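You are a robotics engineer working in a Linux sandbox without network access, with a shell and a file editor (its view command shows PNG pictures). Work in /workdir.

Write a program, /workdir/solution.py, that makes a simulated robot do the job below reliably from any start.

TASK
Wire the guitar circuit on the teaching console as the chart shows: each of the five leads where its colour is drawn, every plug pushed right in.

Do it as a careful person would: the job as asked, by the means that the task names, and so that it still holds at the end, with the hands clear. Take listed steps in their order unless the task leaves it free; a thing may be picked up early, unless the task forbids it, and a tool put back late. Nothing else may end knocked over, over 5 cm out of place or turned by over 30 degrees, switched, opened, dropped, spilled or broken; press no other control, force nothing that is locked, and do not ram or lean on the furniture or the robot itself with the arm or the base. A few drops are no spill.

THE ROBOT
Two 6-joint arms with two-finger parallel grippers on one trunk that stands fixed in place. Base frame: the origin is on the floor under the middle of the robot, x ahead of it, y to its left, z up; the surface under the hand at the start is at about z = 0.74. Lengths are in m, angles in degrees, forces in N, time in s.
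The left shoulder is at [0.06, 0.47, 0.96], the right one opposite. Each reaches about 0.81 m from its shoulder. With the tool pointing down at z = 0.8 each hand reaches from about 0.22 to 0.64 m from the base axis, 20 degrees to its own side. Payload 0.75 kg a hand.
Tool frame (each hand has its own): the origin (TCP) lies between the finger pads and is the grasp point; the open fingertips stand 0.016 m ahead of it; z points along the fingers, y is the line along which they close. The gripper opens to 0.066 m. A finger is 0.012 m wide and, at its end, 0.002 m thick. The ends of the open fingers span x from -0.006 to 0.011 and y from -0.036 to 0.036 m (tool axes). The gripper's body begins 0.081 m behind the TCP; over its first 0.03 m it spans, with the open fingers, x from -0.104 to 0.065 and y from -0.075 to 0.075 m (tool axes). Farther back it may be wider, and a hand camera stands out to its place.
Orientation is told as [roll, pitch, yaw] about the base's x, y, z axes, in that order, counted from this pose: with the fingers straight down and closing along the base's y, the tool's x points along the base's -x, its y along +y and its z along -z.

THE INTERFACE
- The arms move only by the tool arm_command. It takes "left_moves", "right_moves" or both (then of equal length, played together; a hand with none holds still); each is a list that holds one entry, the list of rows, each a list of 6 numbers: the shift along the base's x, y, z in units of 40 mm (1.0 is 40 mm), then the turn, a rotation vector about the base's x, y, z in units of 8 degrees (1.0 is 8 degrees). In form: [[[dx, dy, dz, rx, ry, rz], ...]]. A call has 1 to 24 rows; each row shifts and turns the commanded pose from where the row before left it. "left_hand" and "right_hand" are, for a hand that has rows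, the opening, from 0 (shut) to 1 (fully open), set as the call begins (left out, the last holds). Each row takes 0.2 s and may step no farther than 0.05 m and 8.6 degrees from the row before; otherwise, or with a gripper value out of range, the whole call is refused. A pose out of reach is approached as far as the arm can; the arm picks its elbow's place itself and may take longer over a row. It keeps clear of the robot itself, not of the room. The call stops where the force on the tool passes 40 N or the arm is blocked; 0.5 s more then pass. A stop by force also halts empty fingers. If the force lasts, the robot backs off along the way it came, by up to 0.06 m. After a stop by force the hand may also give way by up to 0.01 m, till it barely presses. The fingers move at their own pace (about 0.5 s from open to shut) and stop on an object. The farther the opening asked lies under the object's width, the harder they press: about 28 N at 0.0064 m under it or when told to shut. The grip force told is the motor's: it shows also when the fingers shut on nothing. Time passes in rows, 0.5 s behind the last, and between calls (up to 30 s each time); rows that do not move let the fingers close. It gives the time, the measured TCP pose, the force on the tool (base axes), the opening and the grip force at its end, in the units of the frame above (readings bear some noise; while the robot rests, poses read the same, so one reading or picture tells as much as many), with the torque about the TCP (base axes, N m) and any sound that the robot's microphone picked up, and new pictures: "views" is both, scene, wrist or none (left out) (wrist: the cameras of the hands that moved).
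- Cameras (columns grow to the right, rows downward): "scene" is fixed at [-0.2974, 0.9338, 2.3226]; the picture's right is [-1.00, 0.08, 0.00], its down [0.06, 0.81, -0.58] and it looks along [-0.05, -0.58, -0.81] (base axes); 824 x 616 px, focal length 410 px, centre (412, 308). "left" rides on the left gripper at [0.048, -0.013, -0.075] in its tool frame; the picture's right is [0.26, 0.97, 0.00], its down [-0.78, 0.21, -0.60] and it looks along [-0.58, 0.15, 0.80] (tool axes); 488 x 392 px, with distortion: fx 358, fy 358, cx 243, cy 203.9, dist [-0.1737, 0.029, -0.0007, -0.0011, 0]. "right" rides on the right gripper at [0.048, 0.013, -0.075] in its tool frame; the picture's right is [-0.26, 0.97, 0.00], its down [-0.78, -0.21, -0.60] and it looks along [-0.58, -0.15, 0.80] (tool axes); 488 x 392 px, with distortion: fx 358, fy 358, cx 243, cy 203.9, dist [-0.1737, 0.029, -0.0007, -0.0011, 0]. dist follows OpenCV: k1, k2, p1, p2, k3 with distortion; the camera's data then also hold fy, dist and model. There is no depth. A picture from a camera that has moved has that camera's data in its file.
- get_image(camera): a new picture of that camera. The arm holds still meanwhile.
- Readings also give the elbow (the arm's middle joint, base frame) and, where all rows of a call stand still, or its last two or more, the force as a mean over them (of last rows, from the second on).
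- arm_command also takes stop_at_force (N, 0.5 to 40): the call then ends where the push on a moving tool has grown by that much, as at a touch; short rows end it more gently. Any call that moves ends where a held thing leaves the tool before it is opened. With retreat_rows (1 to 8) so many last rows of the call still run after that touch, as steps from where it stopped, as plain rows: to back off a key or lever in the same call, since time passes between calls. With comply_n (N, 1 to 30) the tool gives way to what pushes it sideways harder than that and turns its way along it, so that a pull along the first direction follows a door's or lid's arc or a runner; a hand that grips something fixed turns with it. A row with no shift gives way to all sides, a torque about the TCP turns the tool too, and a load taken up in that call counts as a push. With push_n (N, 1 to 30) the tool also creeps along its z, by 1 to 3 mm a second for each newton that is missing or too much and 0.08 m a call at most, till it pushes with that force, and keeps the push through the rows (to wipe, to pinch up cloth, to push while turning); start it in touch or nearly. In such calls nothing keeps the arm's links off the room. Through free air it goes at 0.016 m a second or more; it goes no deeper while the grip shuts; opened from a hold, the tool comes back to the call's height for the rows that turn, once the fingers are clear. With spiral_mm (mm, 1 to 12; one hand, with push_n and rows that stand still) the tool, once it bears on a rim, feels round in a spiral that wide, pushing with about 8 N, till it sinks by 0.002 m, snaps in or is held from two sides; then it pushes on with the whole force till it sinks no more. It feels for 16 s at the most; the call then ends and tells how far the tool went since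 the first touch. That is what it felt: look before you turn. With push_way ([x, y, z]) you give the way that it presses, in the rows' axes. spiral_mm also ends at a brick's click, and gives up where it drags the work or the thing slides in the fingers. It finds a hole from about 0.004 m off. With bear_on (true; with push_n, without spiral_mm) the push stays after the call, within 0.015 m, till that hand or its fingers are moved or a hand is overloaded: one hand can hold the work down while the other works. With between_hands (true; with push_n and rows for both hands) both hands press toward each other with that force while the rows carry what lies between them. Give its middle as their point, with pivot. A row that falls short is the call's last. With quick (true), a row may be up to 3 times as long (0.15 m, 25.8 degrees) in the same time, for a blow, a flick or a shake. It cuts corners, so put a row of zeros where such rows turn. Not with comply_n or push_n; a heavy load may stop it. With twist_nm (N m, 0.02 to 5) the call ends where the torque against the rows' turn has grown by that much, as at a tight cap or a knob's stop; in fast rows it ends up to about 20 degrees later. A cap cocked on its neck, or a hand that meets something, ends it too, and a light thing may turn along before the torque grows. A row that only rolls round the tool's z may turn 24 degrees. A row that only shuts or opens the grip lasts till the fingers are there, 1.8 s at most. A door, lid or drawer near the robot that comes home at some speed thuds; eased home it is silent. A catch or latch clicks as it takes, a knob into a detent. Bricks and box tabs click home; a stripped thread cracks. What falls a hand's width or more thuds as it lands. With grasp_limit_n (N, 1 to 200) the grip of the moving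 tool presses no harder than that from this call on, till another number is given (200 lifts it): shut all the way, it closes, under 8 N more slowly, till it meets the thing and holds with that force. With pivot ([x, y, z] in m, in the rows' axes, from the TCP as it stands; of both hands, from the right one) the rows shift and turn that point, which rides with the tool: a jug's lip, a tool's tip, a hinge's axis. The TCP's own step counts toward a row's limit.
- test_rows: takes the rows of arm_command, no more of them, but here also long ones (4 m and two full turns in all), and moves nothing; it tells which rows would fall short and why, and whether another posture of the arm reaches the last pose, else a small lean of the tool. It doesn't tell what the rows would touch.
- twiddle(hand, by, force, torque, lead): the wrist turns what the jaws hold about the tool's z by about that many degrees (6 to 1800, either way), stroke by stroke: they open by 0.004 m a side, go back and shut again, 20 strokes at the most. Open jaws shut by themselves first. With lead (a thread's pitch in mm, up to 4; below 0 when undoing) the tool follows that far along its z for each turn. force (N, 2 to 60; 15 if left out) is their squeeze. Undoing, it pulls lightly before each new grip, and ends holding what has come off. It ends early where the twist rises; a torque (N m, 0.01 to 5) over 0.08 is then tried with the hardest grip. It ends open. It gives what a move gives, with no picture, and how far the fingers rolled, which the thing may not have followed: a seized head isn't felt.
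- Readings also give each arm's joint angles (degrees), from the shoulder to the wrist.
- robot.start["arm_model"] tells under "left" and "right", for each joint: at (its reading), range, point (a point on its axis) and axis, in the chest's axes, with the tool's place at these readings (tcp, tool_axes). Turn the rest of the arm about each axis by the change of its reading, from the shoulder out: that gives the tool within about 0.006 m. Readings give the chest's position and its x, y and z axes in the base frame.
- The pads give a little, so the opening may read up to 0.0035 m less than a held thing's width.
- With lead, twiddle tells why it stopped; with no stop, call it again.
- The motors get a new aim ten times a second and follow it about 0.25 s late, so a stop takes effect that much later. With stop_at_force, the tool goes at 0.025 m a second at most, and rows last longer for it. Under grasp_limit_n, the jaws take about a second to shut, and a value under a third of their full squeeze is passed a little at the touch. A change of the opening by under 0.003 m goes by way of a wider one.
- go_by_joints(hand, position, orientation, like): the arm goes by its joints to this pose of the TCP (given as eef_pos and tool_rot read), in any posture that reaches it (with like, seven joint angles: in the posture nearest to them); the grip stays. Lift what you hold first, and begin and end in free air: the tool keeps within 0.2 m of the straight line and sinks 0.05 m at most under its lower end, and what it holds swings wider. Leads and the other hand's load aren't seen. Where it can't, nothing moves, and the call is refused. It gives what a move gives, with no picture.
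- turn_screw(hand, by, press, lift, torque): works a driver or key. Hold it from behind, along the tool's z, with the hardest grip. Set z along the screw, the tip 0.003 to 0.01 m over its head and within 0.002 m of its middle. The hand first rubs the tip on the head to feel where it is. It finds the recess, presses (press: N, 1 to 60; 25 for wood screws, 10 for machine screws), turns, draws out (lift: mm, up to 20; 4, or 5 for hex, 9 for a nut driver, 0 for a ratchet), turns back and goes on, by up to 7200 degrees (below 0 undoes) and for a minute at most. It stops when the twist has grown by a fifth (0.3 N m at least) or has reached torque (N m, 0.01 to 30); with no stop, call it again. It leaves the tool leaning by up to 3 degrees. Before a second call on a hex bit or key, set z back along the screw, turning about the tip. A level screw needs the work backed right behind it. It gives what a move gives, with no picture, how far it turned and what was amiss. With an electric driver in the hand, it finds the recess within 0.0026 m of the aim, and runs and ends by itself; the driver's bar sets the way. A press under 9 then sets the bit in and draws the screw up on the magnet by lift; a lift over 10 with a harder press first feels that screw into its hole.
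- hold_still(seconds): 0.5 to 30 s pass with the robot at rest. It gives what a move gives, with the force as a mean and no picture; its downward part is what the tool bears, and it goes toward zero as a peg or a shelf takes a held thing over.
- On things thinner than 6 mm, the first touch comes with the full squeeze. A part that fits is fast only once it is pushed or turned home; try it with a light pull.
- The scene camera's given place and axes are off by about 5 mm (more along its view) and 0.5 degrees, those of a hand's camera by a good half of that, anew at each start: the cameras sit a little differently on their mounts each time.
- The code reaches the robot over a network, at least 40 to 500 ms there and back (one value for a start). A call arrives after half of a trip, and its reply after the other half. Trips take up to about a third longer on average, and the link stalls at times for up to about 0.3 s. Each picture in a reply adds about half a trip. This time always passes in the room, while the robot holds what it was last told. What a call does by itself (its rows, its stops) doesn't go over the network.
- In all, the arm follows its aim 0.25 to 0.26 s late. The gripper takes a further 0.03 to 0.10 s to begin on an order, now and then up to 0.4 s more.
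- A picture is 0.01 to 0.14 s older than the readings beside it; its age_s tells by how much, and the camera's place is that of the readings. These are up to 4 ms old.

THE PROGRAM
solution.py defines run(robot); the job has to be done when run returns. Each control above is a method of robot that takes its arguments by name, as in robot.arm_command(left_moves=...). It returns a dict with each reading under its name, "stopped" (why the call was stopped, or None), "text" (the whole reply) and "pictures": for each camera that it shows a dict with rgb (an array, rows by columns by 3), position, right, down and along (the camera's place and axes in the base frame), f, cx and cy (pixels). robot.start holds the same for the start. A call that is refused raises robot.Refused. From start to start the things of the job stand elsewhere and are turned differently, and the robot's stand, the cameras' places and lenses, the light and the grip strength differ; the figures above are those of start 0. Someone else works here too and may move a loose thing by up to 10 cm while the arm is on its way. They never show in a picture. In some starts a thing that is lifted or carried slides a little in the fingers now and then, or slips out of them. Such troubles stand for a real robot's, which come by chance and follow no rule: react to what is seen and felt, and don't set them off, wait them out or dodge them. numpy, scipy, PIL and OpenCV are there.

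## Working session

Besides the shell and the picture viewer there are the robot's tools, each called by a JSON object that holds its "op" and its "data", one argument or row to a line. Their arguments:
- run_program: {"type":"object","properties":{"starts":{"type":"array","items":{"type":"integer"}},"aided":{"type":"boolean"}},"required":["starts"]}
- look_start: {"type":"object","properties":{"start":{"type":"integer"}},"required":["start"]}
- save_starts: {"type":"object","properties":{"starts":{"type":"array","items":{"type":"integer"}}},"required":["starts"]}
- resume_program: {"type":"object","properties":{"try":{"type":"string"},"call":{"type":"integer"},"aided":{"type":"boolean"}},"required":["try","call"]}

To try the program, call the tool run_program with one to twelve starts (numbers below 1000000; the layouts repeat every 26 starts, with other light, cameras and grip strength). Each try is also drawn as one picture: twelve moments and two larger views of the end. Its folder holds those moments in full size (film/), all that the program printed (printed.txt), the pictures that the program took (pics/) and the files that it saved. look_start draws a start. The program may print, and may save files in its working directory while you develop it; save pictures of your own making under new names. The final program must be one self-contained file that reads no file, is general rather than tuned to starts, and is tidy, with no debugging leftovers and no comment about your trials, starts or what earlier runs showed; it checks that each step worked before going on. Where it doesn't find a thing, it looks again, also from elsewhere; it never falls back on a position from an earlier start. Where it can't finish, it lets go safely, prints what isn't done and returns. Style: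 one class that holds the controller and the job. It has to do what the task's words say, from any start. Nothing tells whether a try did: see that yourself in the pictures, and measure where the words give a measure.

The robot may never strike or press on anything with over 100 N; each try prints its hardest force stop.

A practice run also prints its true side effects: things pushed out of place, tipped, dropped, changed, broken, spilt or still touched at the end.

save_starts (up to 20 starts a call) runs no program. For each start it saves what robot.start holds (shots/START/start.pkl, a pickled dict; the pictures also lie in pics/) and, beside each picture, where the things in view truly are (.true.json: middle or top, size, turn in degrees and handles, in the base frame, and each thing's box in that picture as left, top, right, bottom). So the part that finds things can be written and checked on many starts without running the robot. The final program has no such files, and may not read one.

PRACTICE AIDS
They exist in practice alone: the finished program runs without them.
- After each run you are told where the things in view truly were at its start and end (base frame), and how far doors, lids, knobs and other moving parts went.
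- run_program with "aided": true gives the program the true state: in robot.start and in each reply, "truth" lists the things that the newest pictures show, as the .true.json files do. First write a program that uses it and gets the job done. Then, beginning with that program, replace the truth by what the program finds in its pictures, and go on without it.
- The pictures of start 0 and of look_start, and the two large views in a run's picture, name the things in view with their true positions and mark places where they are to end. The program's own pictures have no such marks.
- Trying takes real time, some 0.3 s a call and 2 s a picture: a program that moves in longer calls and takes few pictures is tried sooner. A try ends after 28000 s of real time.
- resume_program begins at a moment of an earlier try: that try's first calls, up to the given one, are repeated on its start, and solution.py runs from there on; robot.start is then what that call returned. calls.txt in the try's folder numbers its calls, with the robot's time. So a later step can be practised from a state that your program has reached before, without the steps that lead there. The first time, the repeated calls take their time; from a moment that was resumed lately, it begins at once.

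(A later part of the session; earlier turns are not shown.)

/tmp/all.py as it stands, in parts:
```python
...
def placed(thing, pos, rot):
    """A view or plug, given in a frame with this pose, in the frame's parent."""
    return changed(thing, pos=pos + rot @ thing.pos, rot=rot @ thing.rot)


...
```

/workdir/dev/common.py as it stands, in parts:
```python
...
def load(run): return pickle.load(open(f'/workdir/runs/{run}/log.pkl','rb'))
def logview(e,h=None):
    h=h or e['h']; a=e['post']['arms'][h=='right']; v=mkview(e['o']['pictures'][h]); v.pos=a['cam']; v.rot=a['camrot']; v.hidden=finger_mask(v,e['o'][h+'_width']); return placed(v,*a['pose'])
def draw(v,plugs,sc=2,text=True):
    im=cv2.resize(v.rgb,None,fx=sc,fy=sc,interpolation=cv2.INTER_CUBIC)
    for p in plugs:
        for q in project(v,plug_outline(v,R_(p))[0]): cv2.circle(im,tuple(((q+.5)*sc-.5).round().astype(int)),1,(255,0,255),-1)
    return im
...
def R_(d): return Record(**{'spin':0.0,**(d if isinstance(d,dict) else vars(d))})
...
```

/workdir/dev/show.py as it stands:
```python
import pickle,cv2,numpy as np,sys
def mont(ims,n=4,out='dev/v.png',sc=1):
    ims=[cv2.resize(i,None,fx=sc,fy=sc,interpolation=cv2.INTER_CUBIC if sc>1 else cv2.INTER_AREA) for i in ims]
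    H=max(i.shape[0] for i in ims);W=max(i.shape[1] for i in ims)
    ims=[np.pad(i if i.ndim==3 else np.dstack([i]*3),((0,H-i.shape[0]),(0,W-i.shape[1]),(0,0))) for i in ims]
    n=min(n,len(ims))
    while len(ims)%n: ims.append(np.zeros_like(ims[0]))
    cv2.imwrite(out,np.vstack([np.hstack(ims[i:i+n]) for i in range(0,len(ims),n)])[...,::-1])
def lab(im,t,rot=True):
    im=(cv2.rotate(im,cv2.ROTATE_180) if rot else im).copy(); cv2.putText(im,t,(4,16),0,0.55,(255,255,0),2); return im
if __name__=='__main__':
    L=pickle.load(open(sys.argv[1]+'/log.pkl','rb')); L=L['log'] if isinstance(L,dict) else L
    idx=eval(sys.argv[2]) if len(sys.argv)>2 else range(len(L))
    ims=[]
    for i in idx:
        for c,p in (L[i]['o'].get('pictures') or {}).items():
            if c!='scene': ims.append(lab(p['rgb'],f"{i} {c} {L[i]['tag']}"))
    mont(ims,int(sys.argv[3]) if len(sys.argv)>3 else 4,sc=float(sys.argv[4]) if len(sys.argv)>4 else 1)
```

{"op": "run_program", "data": {
  "starts": [0,1,5,15,21,2,3,4],
  "aided": true
}}

```text
start 0: the program ran to its end; ended at 1040 s after 615 calls; force stops 1, the hardest at 40 N; side effects: none; picture: runs/024_start0/film.png
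truly, at the start (base frame, m): red lead middle [0.275, 0.134, 0.743]; red plug middle [0.401, 0.179, 0.746], turned -82.0 degrees; red plug middle [0.409, 0.125, 0.746], turned -82.0 degrees; yellow lead middle [0.319, 0.356, 0.743]; yellow plug middle [0.449, 0.326, 0.746], turned -115.0 degrees; yellow plug middle [0.427, 0.277, 0.746], turned -115.0 degrees; blue lead middle [0.344, 0.058, 0.743]; blue plug middle [0.476, 0.08, 0.746], turned -92.0 degrees; blue plug middle [0.474, 0.026, 0.746], turned -92.0 degrees; green lead middle [0.31, -0.146, 0.743]; green plug middle [0.442, -0.164, 0.746], turned -109.0 degrees; green plug middle [0.424, -0.215, 0.746], turned -109.0 degrees; white lead middle [0.31, -0.043, 0.743]; white plug middle [0.439, -0.008, 0.746], turned -86.0 degrees; white plug middle [0.442, -0.062, 0.746], turned -86.0 degrees
truly, at the end (base frame, m): red lead middle [0.408, 0.224, 0.758]; red plug middle [0.536, 0.287, 0.772], turned -90.0 degrees; red plug middle [0.536, 0.177, 0.772], turned -90.0 degrees; yellow lead middle [0.412, 0.201, 0.756]; yellow plug middle [0.536, 0.123, 0.772], turned -90.0 degrees; blue lead middle [0.417, -0.029, 0.757]; blue plug middle [0.536, 0.067, 0.772], turned -90.0 degrees; blue plug middle [0.536, -0.097, 0.772], turned -90.0 degrees; green lead middle [0.439, -0.049, 0.76]; green plug middle [0.536, -0.152, 0.772], turned -91.0 degrees; green plug middle [0.536, 0.012, 0.772], turned -90.0 degrees; white lead middle [0.411, -0.124, 0.756]; white plug middle [0.536, -0.043, 0.772], turned -90.0 degrees; knurled brass nut middle [0.485, 0.64, 0.745], turned -90.0 degrees
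9 lY3 56 lY1 106 rW9 154 rG8 201 rW6 247 rB7 295 rG5   303: the fingers did not get a clean hold of the green plug
306 rG5 357 lR0   366: the red plug slipped out
369 lB4   370: the left arm cannot reach its goal
371 lR0 418 lR2 465 lB4   466: the left arm cannot reach its goal
467 lB~ 485 lB~ 504 rB~ 519 rB~ 538 rB~ 555 lB4 | 10 1407

start 1: the program ran to its end; ended at 1012 s after 543 calls; force stops 0; side effects: none; picture: runs/024_start1/film.png
truly, at the start (base frame, m): red lead middle [0.282, -0.102, 0.743]; red plug middle [0.38, -0.011, 0.746], turned -59.0 degrees; red plug middle [0.408, -0.057, 0.746], turned -59.0 degrees; yellow lead middle [0.276, 0.085, 0.743]; yellow plug middle [0.397, 0.142, 0.746], turned -77.0 degrees; yellow plug middle [0.41, 0.089, 0.746], turned -77.0 degrees; blue lead middle [0.289, -0.184, 0.743]; blue plug middle [0.408, -0.122, 0.746], turned -74.0 degrees; blue plug middle [0.423, -0.174, 0.746], turned -74.0 degrees; green lead middle [0.299, -0.459, 0.744]; green plug middle [0.424, -0.417, 0.746], turned -83.0 degrees; green plug middle [0.434, -0.466, 0.746], turned -84.0 degrees; white lead middle [0.312, -0.407, 0.744]; white plug middle [0.407, -0.31, 0.746], turned -56.0 degrees; white plug middle [0.434, -0.358, 0.747], turned -56.0 degrees
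truly, at the end (base frame, m): red lead middle [0.358, 0.026, 0.757]; red plug middle [0.486, 0.087, 0.772], turned -89.0 degrees; red plug middle [0.486, -0.022, 0.772], turned -91.0 degrees; yellow lead middle [0.363, 0.003, 0.756]; yellow plug middle [0.486, 0.033, 0.772], turned -90.0 degrees; yellow plug middle [0.486, -0.077, 0.772], turned -90.0 degrees; blue lead middle [0.361, -0.216, 0.755]; blue plug middle [0.486, -0.132, 0.772], turned -90.0 degrees; green lead middle [0.38, -0.302, 0.781]; green plug middle [0.486, -0.188, 0.772], turned -90.0 degrees; green plug middle [0.486, -0.352, 0.772], turned 90.0 degrees; white lead middle [0.378, -0.316, 0.759]; white plug middle [0.486, -0.242, 0.772], turned -90.0 degrees; white plug middle [0.486, -0.407, 0.772], turned 90.0 degrees; knurled brass nut middle [0.435, 0.44, 0.745], turned -90.0 degrees; hand rest middle [0.432, 0.555, 0.745], turned 0.0 degrees
9 lY3 61 lY1 111 rW6 157 rB7 205 rG5 252 rG8   262: a cable is caught on the green plug
268 rB4 317 rW9 365 lR0 414 rR2 463 rG~ 481 rG8 | 10 1342

start 5: the program ran to its end; ended at 1616 s after 761 calls; force stops 0; side effects: none; picture: runs/024_start5/film.png
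truly, at the start (base frame, m): red lead middle [0.312, -0.081, 0.744]; red plug middle [0.438, -0.021, 0.746], turned -76.0 degrees; red plug middle [0.439, -0.074, 0.746], turned -73.0 degrees; yellow lead middle [0.295, 0.101, 0.743]; yellow plug middle [0.427, 0.083, 0.746], turned -110.0 degrees; yellow plug middle [0.409, 0.032, 0.746], turned -110.0 degrees; blue lead middle [0.274, -0.152, 0.744]; blue plug middle [0.397, -0.128, 0.747], turned -94.0 degrees; blue plug middle [0.412, -0.175, 0.746], turned -90.0 degrees; green lead middle [0.326, -0.407, 0.743]; green plug middle [0.444, -0.344, 0.746], turned -73.0 degrees; green plug middle [0.46, -0.396, 0.746], turned -73.0 degrees; white plug middle [0.411, -0.222, 0.746], turned -95.0 degrees; white plug middle [0.407, -0.276, 0.746], turned -95.0 degrees
truly, at the end (base frame, m): red lead middle [0.471, -0.037, 0.766]; red plug middle [0.536, -0.023, 0.772], turned -90.0 degrees; red plug middle [0.536, 0.087, 0.772], turned -89.0 degrees; yellow lead middle [0.41, -0.005, 0.761]; yellow plug middle [0.536, 0.032, 0.772], turned -90.0 degrees; yellow plug middle [0.536, -0.077, 0.772], turned -90.0 degrees; blue lead middle [0.414, -0.222, 0.755]; blue plug middle [0.536, -0.132, 0.772], turned -91.0 degrees; blue plug middle [0.536, -0.297, 0.772], turned -90.0 degrees; green lead middle [0.419, -0.253, 0.761]; green plug middle [0.536, -0.188, 0.772], turned -90.0 degrees; green plug middle [0.536, -0.352, 0.772], turned -90.0 degrees; white lead middle [0.429, -0.315, 0.758]; white plug middle [0.536, -0.407, 0.772], turned -90.0 degrees; white plug middle [0.536, -0.243, 0.772], turned -90.0 degrees; knurled brass nut middle [0.485, 0.44, 0.745], turned -90.0 degrees
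9 lY3 56 lY1 103 rG5 151 rG8 200 rW6 247 rB7 295 rR2 344 rW9   354: a cable is caught on the white plug
362 rW9   372: the fingers did not get a clean hold of the white plug
377 rR~ 396 rB4   399: the blue plug is no longer there
402 lR0   413: a cable is caught on the red plug
419 lR0   429: a cable is caught on the red plug
435 lR~ 451 lR~ 466 lR0 514 rW~   523: the fingers did not get a clean hold of the white plug
528 rW~ 544 rB4 593 rW~ 608 rW9   619: the white plug sits badly between the fingers
626 rW~ 641 rW~ 656 rW~ 674 rW~ 692 rW~   695: the white plug is no longer there
699 rW9 | 10 2154

start 15: the program ran to its end; ended at 878 s after 551 calls; force stops 0; side effects: none; picture: runs/024_start15/film.png
truly, at the start (base frame, m): red lead middle [0.322, -0.095, 0.744]; red plug middle [0.438, -0.03, 0.746], turned -72.0 degrees; red plug middle [0.453, -0.075, 0.747], turned -73.0 degrees; yellow lead middle [0.306, 0.118, 0.743]; yellow plug middle [0.437, 0.142, 0.746], turned -91.0 degrees; yellow plug middle [0.436, 0.088, 0.746], turned -91.0 degrees; blue lead middle [0.35, -0.128, 0.744]; blue plug middle [0.484, -0.143, 0.746], turned -104.0 degrees; blue plug middle [0.466, -0.19, 0.746], turned -109.0 degrees; green lead middle [0.359, -0.447, 0.743]; green plug middle [0.455, -0.353, 0.746], turned -57.0 degrees; green plug middle [0.484, -0.399, 0.746], turned -57.0 degrees; white lead middle [0.342, -0.27, 0.743]; white plug middle [0.474, -0.25, 0.746], turned -93.0 degrees; white plug middle [0.471, -0.304, 0.746], turned -93.0 degrees
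truly, at the end (base frame, m): red lead middle [0.422, -0.009, 0.757]; red plug middle [0.536, 0.087, 0.772], turned -89.0 degrees; red plug middle [0.536, -0.023, 0.772], turned -90.0 degrees; yellow lead middle [0.411, -0.007, 0.754]; yellow plug middle [0.536, 0.033, 0.772], turned -90.0 degrees; yellow plug middle [0.536, -0.077, 0.772], turned -91.0 degrees; blue lead middle [0.431, -0.17, 0.762]; blue plug middle [0.536, -0.132, 0.772], turned -90.0 degrees; green lead middle [0.415, -0.291, 0.758]; green plug middle [0.536, -0.352, 0.772], turned -90.0 degrees; white lead middle [0.413, -0.312, 0.756]; white plug middle [0.536, -0.407, 0.772], turned -90.0 degrees; hand rest middle [0.482, 0.555, 0.745], turned 0.0 degrees
9 lY3 57 lY1 105 rG5 152 rG8 205 rB4 254 rW6 301 rW9 351 lR0 400 rR2 450 rB7   459: the fingers did not get a clean hold of the blue plug
462 rB7 | 10 1199

start 21: the program ran to its end; ended at 1106 s after 602 calls; force stops 0; side effects: none; picture: runs/024_start21/film.png
truly, at the start (base frame, m): red lead middle [0.314, -0.017, 0.744]; red plug middle [0.412, 0.072, 0.746], turned -61.0 degrees; red plug middle [0.439, 0.027, 0.746], turned -57.0 degrees; yellow lead middle [0.329, 0.096, 0.743]; yellow plug middle [0.428, 0.185, 0.746], turned -60.0 degrees; yellow plug middle [0.455, 0.139, 0.746], turned -60.0 degrees; blue lead middle [0.293, -0.068, 0.744]; blue plug middle [0.423, -0.065, 0.747], turned -102.0 degrees; blue plug middle [0.421, -0.114, 0.746], turned -98.0 degrees; green lead middle [0.329, -0.248, 0.743]; green plug middle [0.462, -0.25, 0.746], turned -99.0 degrees; green plug middle [0.451, -0.303, 0.746], turned -103.0 degrees; white lead middle [0.285, -0.189, 0.744]; white plug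 middle [0.413, -0.152, 0.746], turned -85.0 degrees; white plug middle [0.419, -0.201, 0.746], turned -89.0 degrees
truly, at the end (base frame, m): red lead middle [0.409, 0.136, 0.759]; red plug middle [0.536, 0.077, 0.772], turned -90.0 degrees; yellow lead middle [0.407, 0.078, 0.755]; yellow plug middle [0.536, 0.132, 0.772], turned -90.0 degrees; yellow plug middle [0.536, 0.023, 0.772], turned -90.0 degrees; blue lead middle [0.411, -0.107, 0.759]; blue plug middle [0.536, -0.032, 0.772], turned -90.0 degrees; green lead middle [0.412, -0.184, 0.757]; green plug middle [0.536, -0.088, 0.772], turned -90.0 degrees; white lead middle [0.413, -0.21, 0.757]; white plug middle [0.536, -0.307, 0.772], turned -90.0 degrees; knurled brass nut middle [0.485, 0.54, 0.745], turned -90.0 degrees; hand rest middle [0.482, 0.655, 0.745], turned 0.0 degrees
9 rG5 55 rG8 101 lY3 166 lR0 212 lY1 263 rW6 308 rW9 355 rB7 405 lR2 453 lB~ 472 rB4 522 rR~ 541 lR2 | 10 1452

start 2: the program ran to its end; ended at 871 s after 508 calls; force stops 0; side effects: none; picture: runs/024_start2/film.png
truly, at the start (base frame, m): red lead middle [0.284, 0.099, 0.743]; red plug middle [0.418, 0.1, 0.746], turned -101.0 degrees; red plug middle [0.408, 0.047, 0.746], turned -101.0 degrees; yellow lead middle [0.326, 0.228, 0.743]; yellow plug middle [0.457, 0.201, 0.746], turned -113.0 degrees; yellow plug middle [0.436, 0.152, 0.746], turned -113.0 degrees; blue lead middle [0.352, -0.03, 0.743]; blue plug middle [0.485, -0.016, 0.746], turned -96.0 degrees; blue plug middle [0.48, -0.07, 0.746], turned -96.0 degrees; green lead middle [0.339, -0.243, 0.745]; green plug middle [0.47, -0.271, 0.747], turned -115.0 degrees; green plug middle [0.448, -0.32, 0.746], turned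 -113.0 degrees; white lead middle [0.33, -0.21, 0.745]; white plug middle [0.429, -0.121, 0.746], turned -60.0 degrees; white plug middle [0.457, -0.168, 0.746], turned -62.0 degrees
truly, at the end (base frame, m): red lead middle [0.408, 0.124, 0.758]; red plug middle [0.536, 0.187, 0.772], turned -90.0 degrees; red plug middle [0.536, 0.077, 0.772], turned -90.0 degrees; yellow lead middle [0.412, 0.101, 0.757]; yellow plug middle [0.536, 0.133, 0.772], turned -90.0 degrees; yellow plug middle [0.536, 0.023, 0.772], turned -90.0 degrees; blue lead middle [0.411, -0.115, 0.757]; blue plug middle [0.536, -0.033, 0.772], turned -89.0 degrees; green lead middle [0.412, -0.171, 0.755]; green plug middle [0.536, -0.088, 0.772], turned -90.0 degrees; white lead middle [0.411, -0.228, 0.756]; white plug middle [0.536, -0.142, 0.772], turned -90.0 degrees; knurled brass nut middle [0.485, 0.54, 0.745], turned -90.0 degrees; hand rest middle [0.482, 0.655, 0.745], turned 0.0 degrees
9 lY3 59 lY1 113 rG5 159 rG8 205 rW9 253 lR0 302 lR2 350 rB7 399 rB4 447 rW6 | 10 1159

start 3: the program ran to its end; ended at 1088 s after 565 calls; force stops 2, the hardest at 49 N; side effects: none; picture: runs/024_start3/film.png
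truly, at the start (base frame, m): red lead middle [0.272, -0.002, 0.744]; red plug middle [0.398, 0.057, 0.746], turned -74.0 degrees; red plug middle [0.399, 0.004, 0.746], turned -72.0 degrees; yellow lead middle [0.314, 0.234, 0.743]; yellow plug middle [0.443, 0.197, 0.746], turned -118.0 degrees; yellow plug middle [0.418, 0.149, 0.746], turned -118.0 degrees; blue lead middle [0.273, -0.07, 0.744]; blue plug middle [0.393, -0.043, 0.747], turned -94.0 degrees; blue plug middle [0.413, -0.093, 0.746], turned -89.0 degrees; green lead middle [0.276, -0.226, 0.744]; green plug middle [0.403, -0.263, 0.747], turned -115.0 degrees; green plug middle [0.38, -0.311, 0.746], turned -116.0 degrees; white lead middle [0.312, -0.2, 0.744]; white plug middle [0.436, -0.147, 0.746], turned -79.0 degrees; white plug middle [0.445, -0.2, 0.746], turned -80.0 degrees
truly, at the end (base frame, m): red lead middle [0.447, 0.045, 0.763]; red plug middle [0.536, 0.188, 0.772], turned -90.0 degrees; red plug middle [0.53, 0.013, 0.747], turned -13.0 degrees; yellow lead middle [0.446, 0.027, 0.766]; yellow plug middle [0.536, 0.133, 0.772], turned -90.0 degrees; yellow plug middle [0.536, 0.023, 0.772], turned -90.0 degrees; blue lead middle [0.411, -0.116, 0.756]; blue plug middle [0.536, -0.033, 0.772], turned -90.0 degrees; green lead middle [0.413, -0.185, 0.758]; green plug middle [0.536, -0.087, 0.772], turned -90.0 degrees; green plug middle [0.536, -0.252, 0.772], turned -90.0 degrees; white lead middle [0.414, -0.212, 0.755]; white plug middle [0.536, -0.142, 0.772], turned -90.0 degrees; white plug middle [0.536, -0.307, 0.772], turned -90.0 degrees; knurled brass nut middle [0.485, 0.54, 0.745], turned -90.0 degrees; hand rest middle [0.482, 0.655, 0.745], turned 0.0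 degrees
9 lY3 58 lY1 109 rW9 155 rW6 202 rB7 250 rG5 300 rG8 350 lR0 397 lR2   406: the fingers did not get a clean hold of the red plug
411 rR~   420: the fingers did not get a clean hold of the red plug
425 rR~   431: the right arm cannot reach its goal
436 rB4   447: the fingers did not get a clean hold of the blue plug
452 lB~ 468 lB4 521 rR~   525: the right arm was stopped
530 rR~   535: the right arm was stopped
Not done: the red plug is not right in socket 3 from the left.
| 9 1494

start 4: the program ran to its end; ended at 1009 s after 500 calls; force stops 0; side effects: none; picture: runs/024_start4/film.png
truly, at the start (base frame, m): red lead middle [0.269, 0.134, 0.743]; red plug middle [0.402, 0.121, 0.746], turned -108.0 degrees; red plug middle [0.386, 0.07, 0.746], turned -107.0 degrees; yellow lead middle [0.286, 0.244, 0.743]; yellow plug middle [0.413, 0.282, 0.746], turned -83.0 degrees; yellow plug middle [0.42, 0.227, 0.746], turned -93.0 degrees; blue lead middle [0.268, -0.011, 0.743]; blue plug middle [0.397, 0.026, 0.746], turned -86.0 degrees; blue plug middle [0.401, -0.028, 0.746], turned -86.0 degrees; green lead middle [0.313, -0.342, 0.742]; green plug middle [0.405, -0.246, 0.746], turned -55.0 degrees; green plug middle [0.436, -0.29, 0.746], turned -55.0 degrees; white lead middle [0.305, -0.104, 0.743]; white plug middle [0.439, -0.103, 0.746], turned -101.0 degrees; white plug middle [0.429, -0.156, 0.746], turned -101.0 degrees
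truly, at the end (base frame, m): red lead middle [0.358, 0.174, 0.757]; red plug middle [0.486, 0.237, 0.772], turned -90.0 degrees; red plug middle [0.486, 0.127, 0.772], turned -89.0 degrees; yellow lead middle [0.362, 0.151, 0.756]; yellow plug middle [0.486, 0.183, 0.772], turned -90.0 degrees; yellow plug middle [0.486, 0.073, 0.772], turned -90.0 degrees; blue lead middle [0.361, -0.067, 0.758]; blue plug middle [0.486, 0.017, 0.772], turned -89.0 degrees; blue plug middle [0.486, -0.147, 0.772], turned -90.0 degrees; green lead middle [0.363, -0.134, 0.757]; green plug middle [0.486, -0.038, 0.772], turned -90.0 degrees; green plug middle [0.486, -0.202, 0.772], turned -90.0 degrees; white lead middle [0.363, -0.16, 0.757]; white plug middle [0.486, -0.092, 0.772], turned -90.0 degrees; knurled brass nut middle [0.435, 0.59, 0.745], turned -90.0 degrees
9 rG5 55 rG8 104 lY3 151 lY1 198 rW6 247 lR0 296 rW9 343 rB7 393 lB4 441 lR2 | 10 1206
```

```bash
cd /workdir/dev; cat > st.py <<'E'
from common import *
# python3 st.py RUN lo hi ncols scale : per step: survey, hover 2, near, lift pictures
L=load(sys.argv[1])['log']; ims=[]; sc=float(sys.argv[5]); lo,hi=int(sys.argv[2]),min(int(sys.argv[3]),len(L))
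def pic(i,ps=()):
    e=L[i]; v=logview(e); v.rgb=(255*(v.rgb/255.)**.8).astype(np.uint8)
    im=cv2.rotate(draw(v,[p for p in ps if (p.pos-v.pos)@v.rot[:,2]>.05]),cv2.ROTATE_180)[150:]
    return lab(cv2.resize(im,None,fx=sc/2,fy=sc/2,interpolation=cv2.INTER_AREA),f"{i} {e['h'][0]} {[t.split(':')[0] for t in e['tags'][:-2]][-1]}",False)
for i in range(lo,hi):
    e=L[i]; has=e['h'] in (e['o'].get('pictures') or {}); ks=[n[0] for n in e['notes']]
    if not has: continue
    a=e['post']['arms'][e['h']=='right']
    if 'step' in ks: ims.append(pic(i,e['post']['loose']))
    elif 'hover' in ks or 'near' in ks: ims.append(pic(i,[R_(n[1]) for n in e['notes'] if n[0] in('hover','near')]))
    elif 'lift' in str(e['tags']): ims.append(pic(i,[placed(R_(a['plug']),*a['pose'])] if a['plug'] else []))
    elif 'let_go' in str(e['tags']) and 'push_home' not in str(e['tags']): ims.append(pic(i))
mont(ims,int(sys.argv[4]),'v.png')
E
python3 st.py 024_start3 345 540 6 .66; python3 lg.py 024_start3 "list(range(397,432))+list(range(521,536))" | cut -c1-190
```

```text
397 l examine/travel [-6. 11.  1.] 65.6    | 
398 l examine/travel [-6. 14.  0.] 65.6    | hover red [-108.67   77.58    6.5 ] r[ 0.    0.   49.84] b0.95 s0.71 ; landing -30.0 -13.0 [-50.16 -36.18   0.  ]
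399 l take/pick [  6. -16.  -2.] 0.0    | 
400 l take/pick [ 1. -4.  2.] 0.0    | 
401 l take/pick [  5. -11.  -4.] 26.9    | near red [-106.83   78.66    5.89] r[-0.02 -0.34 49.99] b0.64 s0.70
402 l take/pick [ 2. -5.  1.] 26.9    | 
403 l take/pick [-6. 11.  3.] 26.9    | 
404 l take/pick [  5. -12.  -2.] 26.9    | grasp [-0.4 -6.4  1.7]
405 l pick/close_on [  6. -12.  -0.] 5.2    | 
406 l recover/let_go [ 0. -1. -3.] 23.1    | 
407 l recover/let_go [  6. -10.  -2.] 23.2    | 
408 l look_from/travel [ 1. -2. -2.] 66.0    | socket 0 -1.4 ; socket 1 -1.1 ; socket 2 None ; socket 3 -0.9 ; socket 4 None ; socket 5 -1.3
409 l travel/park [ 3. -2.  3.] 66.0    | 
410 r look_from/travel [-4. -5. -4.] 66.1    | socket 5 0.2 ; socket 6 0.0 ; socket 7 1.0 ; socket 8 -0.1 ; socket 9 0.0 ; step red 2
411 r examine/travel [-6. -7.  2.] 66.1    | 
412 r examine/travel [ 7.  7. -4.] 66.1    | hover red [-77.65  97.94   6.5 ] r[ 0.    0.   53.56] b0.83 s0.58 ; landing -36.0 9.0 [-12.07   8.91   0.  ]
413 r take/pick [ 5.  7. -4.] 0.2    | 
414 r take/pick [-6. -7.  2.] 0.2    | 
415 r take/pick [-6. -6.  2.] 19.9    | near red [-76.09  99.65   6.09] r[-2.76 -1.71 53.51] b0.76 s0.71
416 r take/pick [-6. -7.  3.] 19.9    | 
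417 r take/pick [-6. -7.  4.] 19.9    | 
418 r take/pick [ -8. -10.   5.] 20.0    | grasp [-0.8 -1.4  0.9]
419 r pick/close_on [-7. -9.  4.] 5.4    | 
420 r recover/let_go [-2. -0.  0.] 22.5    | 
421 r recover/let_go [ 7.  8. -4.] 23.1    | 
422 r look_from/travel [ 6.  4. -1.] 65.9    | socket 5 0.1 ; socket 6 0.4 ; socket 7 0.1 ; socket 8 -0.3 ; socket 9 -0.1
423 r travel/park [5. 3. 1.] 65.9    | 
424 l look_from/travel [-4.  6. -2.] 66.0    | socket 0 -0.1 ; socket 1 0.4 ; socket 2 None ; step red 2
425 l travel/park [ 5. -4.  1.] 66.0    | 
426 r examine/travel [-8. -8.  2.] 65.9    | 
427 r examine/travel [ 8.  9. -3.] 65.9    | hover red [-63.8  129.87   6.5 ] r[ 0.    0.   70.17] b0.93 s0.78 ; landing 18.0 0.0 [ -5.09 -14.11   0.  ]
428 r take/pick [ -9. -10.   2.] 0.1    | 
429 r take/pick [-10. -11.   2.] 0.1    | 
430 r take/pick [-3. -4.  2.] 19.9    | near red [-63.18 130.76   6.19] r[-1.76 -1.89 70.26] b0.89 s0.66
431 r recover/let_go [ 7.  7. -0.] 23.9    | 
521 r examine/travel [-7. -6.  2.] 66.2    | 
522 r examine/travel [-6. -8.  2.] 66.2    | hover red [-8.62 61.81  6.5 ] r[ 0.    0.   82.04] b1.00 s0.49 ; landing -30.0 0.0 [ -4.16 -29.71   0.  ]
523 r take/pick [ 8.  7. -4.] 0.0    | 
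524 r take/pick [-6. -6. 11.] 0.2  stopped in row 4 (right hand): the force on the tool passed its limit at 40 N (the readings are from after the stop); the commanded pose is now the measure
525 r recover/let_go [-4. -2.  6.] 17.7    | 
526 r recover/let_go [ 6.  8. -3.] 23.1    | 
527 r look_from/travel [ 2.  2. -1.] 66.2    | socket 5 -0.7 ; socket 6 0.0 ; socket 7 1.0 ; socket 8 -0.9 ; socket 9 0.4
528 r travel/park [4. 4. 3.] 66.2    | 
529 l look_from/travel [-3.  8. -2.] 65.8    | socket 0 -1.0 ; socket 1 -0.7 ; socket 2 None ; socket 3 -0.3 ; socket 4 1.1 ; step red 2
530 l travel/park [ 4. -2.  2.] 65.8    | 
531 r examine/travel [-6. -6.  2.] 66.2    | 
532 r examine/travel [-6. -8.  2.] 66.2    | hover red [-10.91  62.27   6.5 ] r[ 0.    0.   79.94] b1.00 s0.36 ; landing -36.0 13.0 [  9.53 -32.16   0.  ]
533 r take/pick [ 7.  7. -4.] 0.2    | 
534 r take/pick [-4. -3.  9.] 0.3  stopped in row 4 (right hand): the force on the tool passed its limit at 49 N (the readings are from after the stop); the commanded pose is now the measure
535 r recover/let_go [-6. -1.  9.] 22.5    | 
```

View /workdir/dev/v.png

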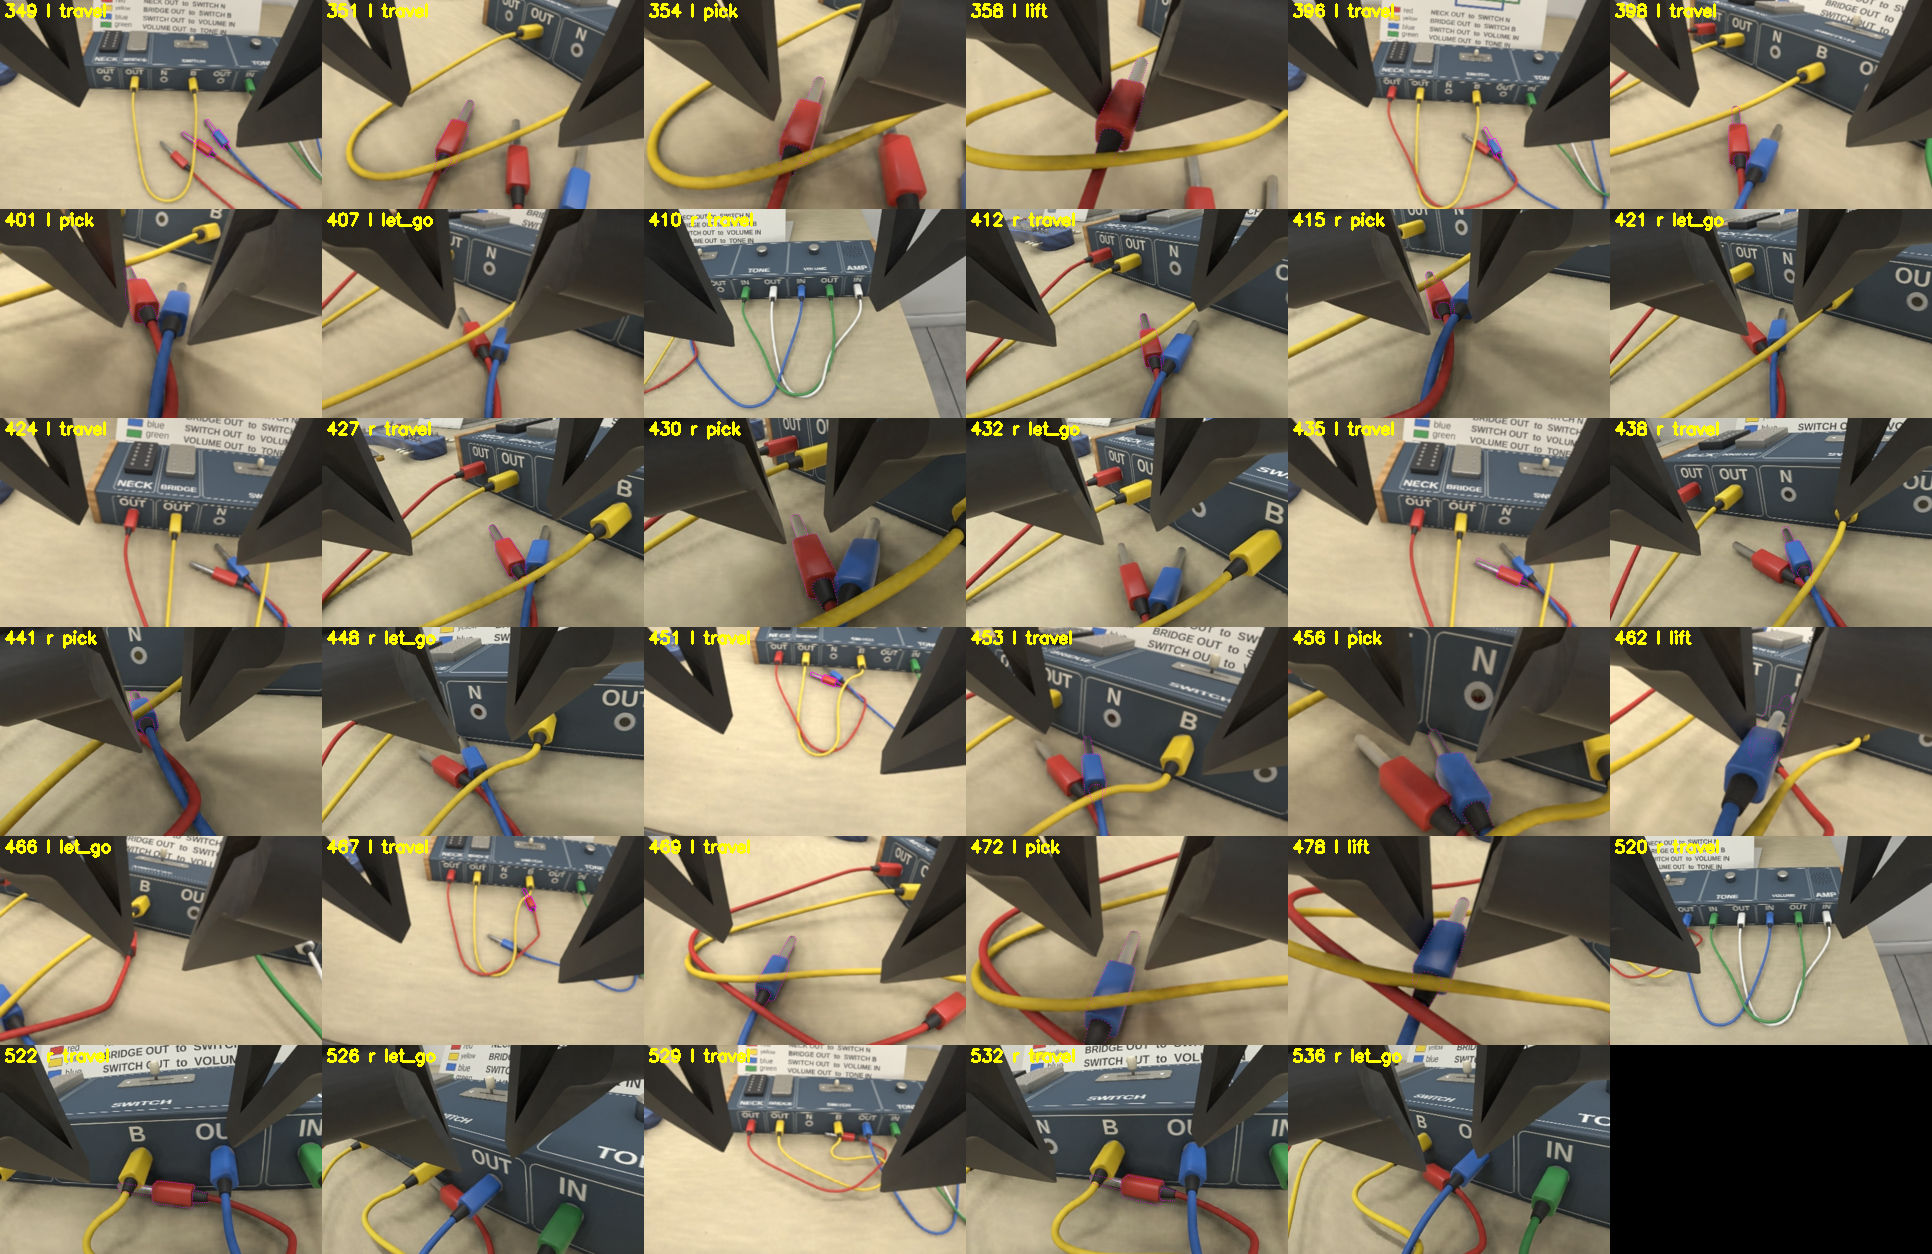

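```bash
cd /workdir/dev; python3 st.py 024_start5 340 720 8 .5; python3 lg.py 024_start5 "range(340,720)" | grep -E "hover|close_on|step" | sed 's/socket [0-9] [-0-9.None]* ; //g; s/examine\/travel//; s/\[[-0-9. ]*\]//' | cut -c1-170
```

```text
343 r look_from/travel  65.9    | step white 9
345 r   65.9    | hover white [-135.77  -56.37    6.5 ] r[  0.     0.   -21.27] b0.78 s0.72 ; landing -24.0 0.0 [0. 0. 0.]
352 r pick/close_on  11.7   T[ 416. -222.  747.] -21 90 | 
361 l look_from/travel  65.9    | step white 9
364 r   65.9    | hover white [-76.59  12.92  19.4 ] r[ -4.56 -16.29  -2.32] b0.85 s0.87 ; landing -12.0 0.0 [-75.41 -12.75   0.  ]
371 r pick/close_on  0.0    | 
376 l look_from/travel  65.9    | step red 0
379 r   65.6    | hover red [-87.01 106.31   6.5 ] r[ 0.    0.   56.54] b0.96 s0.61 ; landing 6.0 0.0 [  4.24 -20.78   0.  ]
386 r pick/close_on  11.8   T[459. -46. 747.] 56 91 | 
395 l look_from/travel  65.9    | step blue 4
398 r   66.0    | hover blue [-129.88   82.51    6.5 ] r[ 0.    0.   49.56] b0.15 s-0.02
401 l look_from/travel  65.9    | step red 0
403 l   65.9    | hover red [-112.82  175.57    6.5 ] r[ 0.    0.   44.94] b1.00 s0.71 ; landing -6.0 0.0 [-10.64 -31.81   0.  ]
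411 l pick/close_on  11.6   T[437.  22. 748.] 30 84 | 
418 l look_from/travel  65.8    | step red 0
420 l   65.8    | hover red [-104.45  226.7     6.5 ] r[ 0.   0.  36.4] b0.90 s0.65 ; landing -24.0 0.0 [0. 0. 0.]
427 l pick/close_on  13.0   T[445.  75. 748.] 36 91 | 
434 l look_from/travel  66.1    | step red 0
436 l   66.1    | hover red [-135.54  247.48    6.5 ] r[ 0.    0.   28.62] b0.97 s0.56 ; landing 18.0 0.0 [-7.18 13.17  0.  ]
443 l pick/close_on  12.0   T[411.  93. 748.] 29 89 | 
450 l look_from/travel  65.6    | step red 0
452 l   65.6    | hover red [-80.66 240.17   6.5 ] r[ 0.    0.   -2.52] b0.99 s0.73 ; landing -21.0 0.0 [ -0.66 -14.99   0.  ]
458 l pick/close_on  6.5   T[471.  80. 747.] 0 89 | 
465 l look_from/travel  65.6    | step red 0
467 l   65.6    | hover red [-77.27 237.92   6.5 ] r[0.   0.   3.34] b0.97 s0.69 ; landing 0.0 0.0 [-44.92  -2.62   0.  ]
473 l pick/close_on  12.7   T[473.  80. 747.] 4 90 | 
513 r look_from/travel  66.0    | step white 9
515 r   66.0    | hover white [-71.35   9.29  16.42] r[ -9.79 -14.75   2.93] b0.84 s0.86 ; landing -24.0 0.0 [0. 0. 0.]
522 r pick/close_on  0.1    | 
527 l look_from/travel  65.8    | step white 9
530 r   65.7    | hover white [-61.43   3.68  11.95] r[-9.12 -8.15  8.11] b0.83 s0.67 ; landing -18.0 -9.0 [0. 0. 0.]
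536 r pick/close_on  6.7   T[ 488. -151.  748.] 10 94 | 
543 r look_from/travel  65.7    | step blue 4
545 r   65.7    | hover blue [-119.3   144.45   18.6 ] r[  4.36 -12.93  17.87] b0.98 s0.83 ; landing -24.0 -5.0 [-14.29  -4.56   0.  ]
552 r pick/close_on  12.9   T[430. -12. 759.] 4 104 | 
592 r look_from/travel  66.0    | step white 9
594 r   66.0    | hover white [-43.67 -48.2    6.5 ] r[ 0.    0.   -5.37] b0.94 s0.74 ; landing -34.0 0.0 [0. 0. 0.]
600 r pick/close_on  2.7    | 
607 r look_from/travel  66.0    | step white 9
609 r   66.0    | hover white [-102.6   -42.11    6.5 ] r[0.   0.   1.31] b0.90 s0.79 ; landing 0.0 0.0 [0. 0. 0.]
615 r pick/close_on  12.0   T[ 448. -202.  747.] 1 91 | 
625 r look_from/travel  65.9    | step white 9
627 r   65.9    | hover white [ -62.16 -238.81   10.23] r[  7.55   6.22 -48.27] b0.81 s0.74 ; landing 28.0 0.0 [0. 0. 0.]
633 r pick/close_on  4.6   T[ 485. -406.  748.] -52 82 | 
640 r look_from/travel  65.9    | step white 9
642 r   65.9    | hover white [ -64.11 -221.32   10.44] r[ -2.05  10.52 -36.32] b0.92 s0.78 ; landing 0.0 0.0 [0. 0. 0.]
648 r pick/close_on  13.2   T[ 486. -387.  748.] -41 82 | 
655 r look_from/travel  66.2    | step white 9
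657 r   66.2    | hover white [-191.58  -23.51    6.5 ] r[  -0.     -0.   -143.83] b0.44 s0.65 ; landing -30.0 -9.0 [-8.85 12.11  0.  ]
665 r pick/close_on  3.2    | 
673 l look_from/travel  65.8    | step white 9
676 r   66.0    | hover white [-65.14  44.19  29.36] r[-2.15 -1.68 41.42] b0.93 s0.85 ; landing -34.0 -5.0 [  9.93 -11.24   0.  ]
682 r pick/close_on  2.7    | 
691 l look_from/travel  65.8    | step white 9
694 r   65.7    | hover white [-88.78   7.52  12.6 ] r[ -18.39   -6.85 -174.11] b0.95 s-0.31
698 l look_from/travel  65.8    | step white 9
701 r   65.7    | hover white [-88.83   7.65  12.41] r[-7.04 11.45  5.55] b0.94 s0.72 ; landing 0.0 0.0 [0. 0. 0.]
707 r pick/close_on  13.2   T[ 462. -151.  749.] 10 78 | 
```

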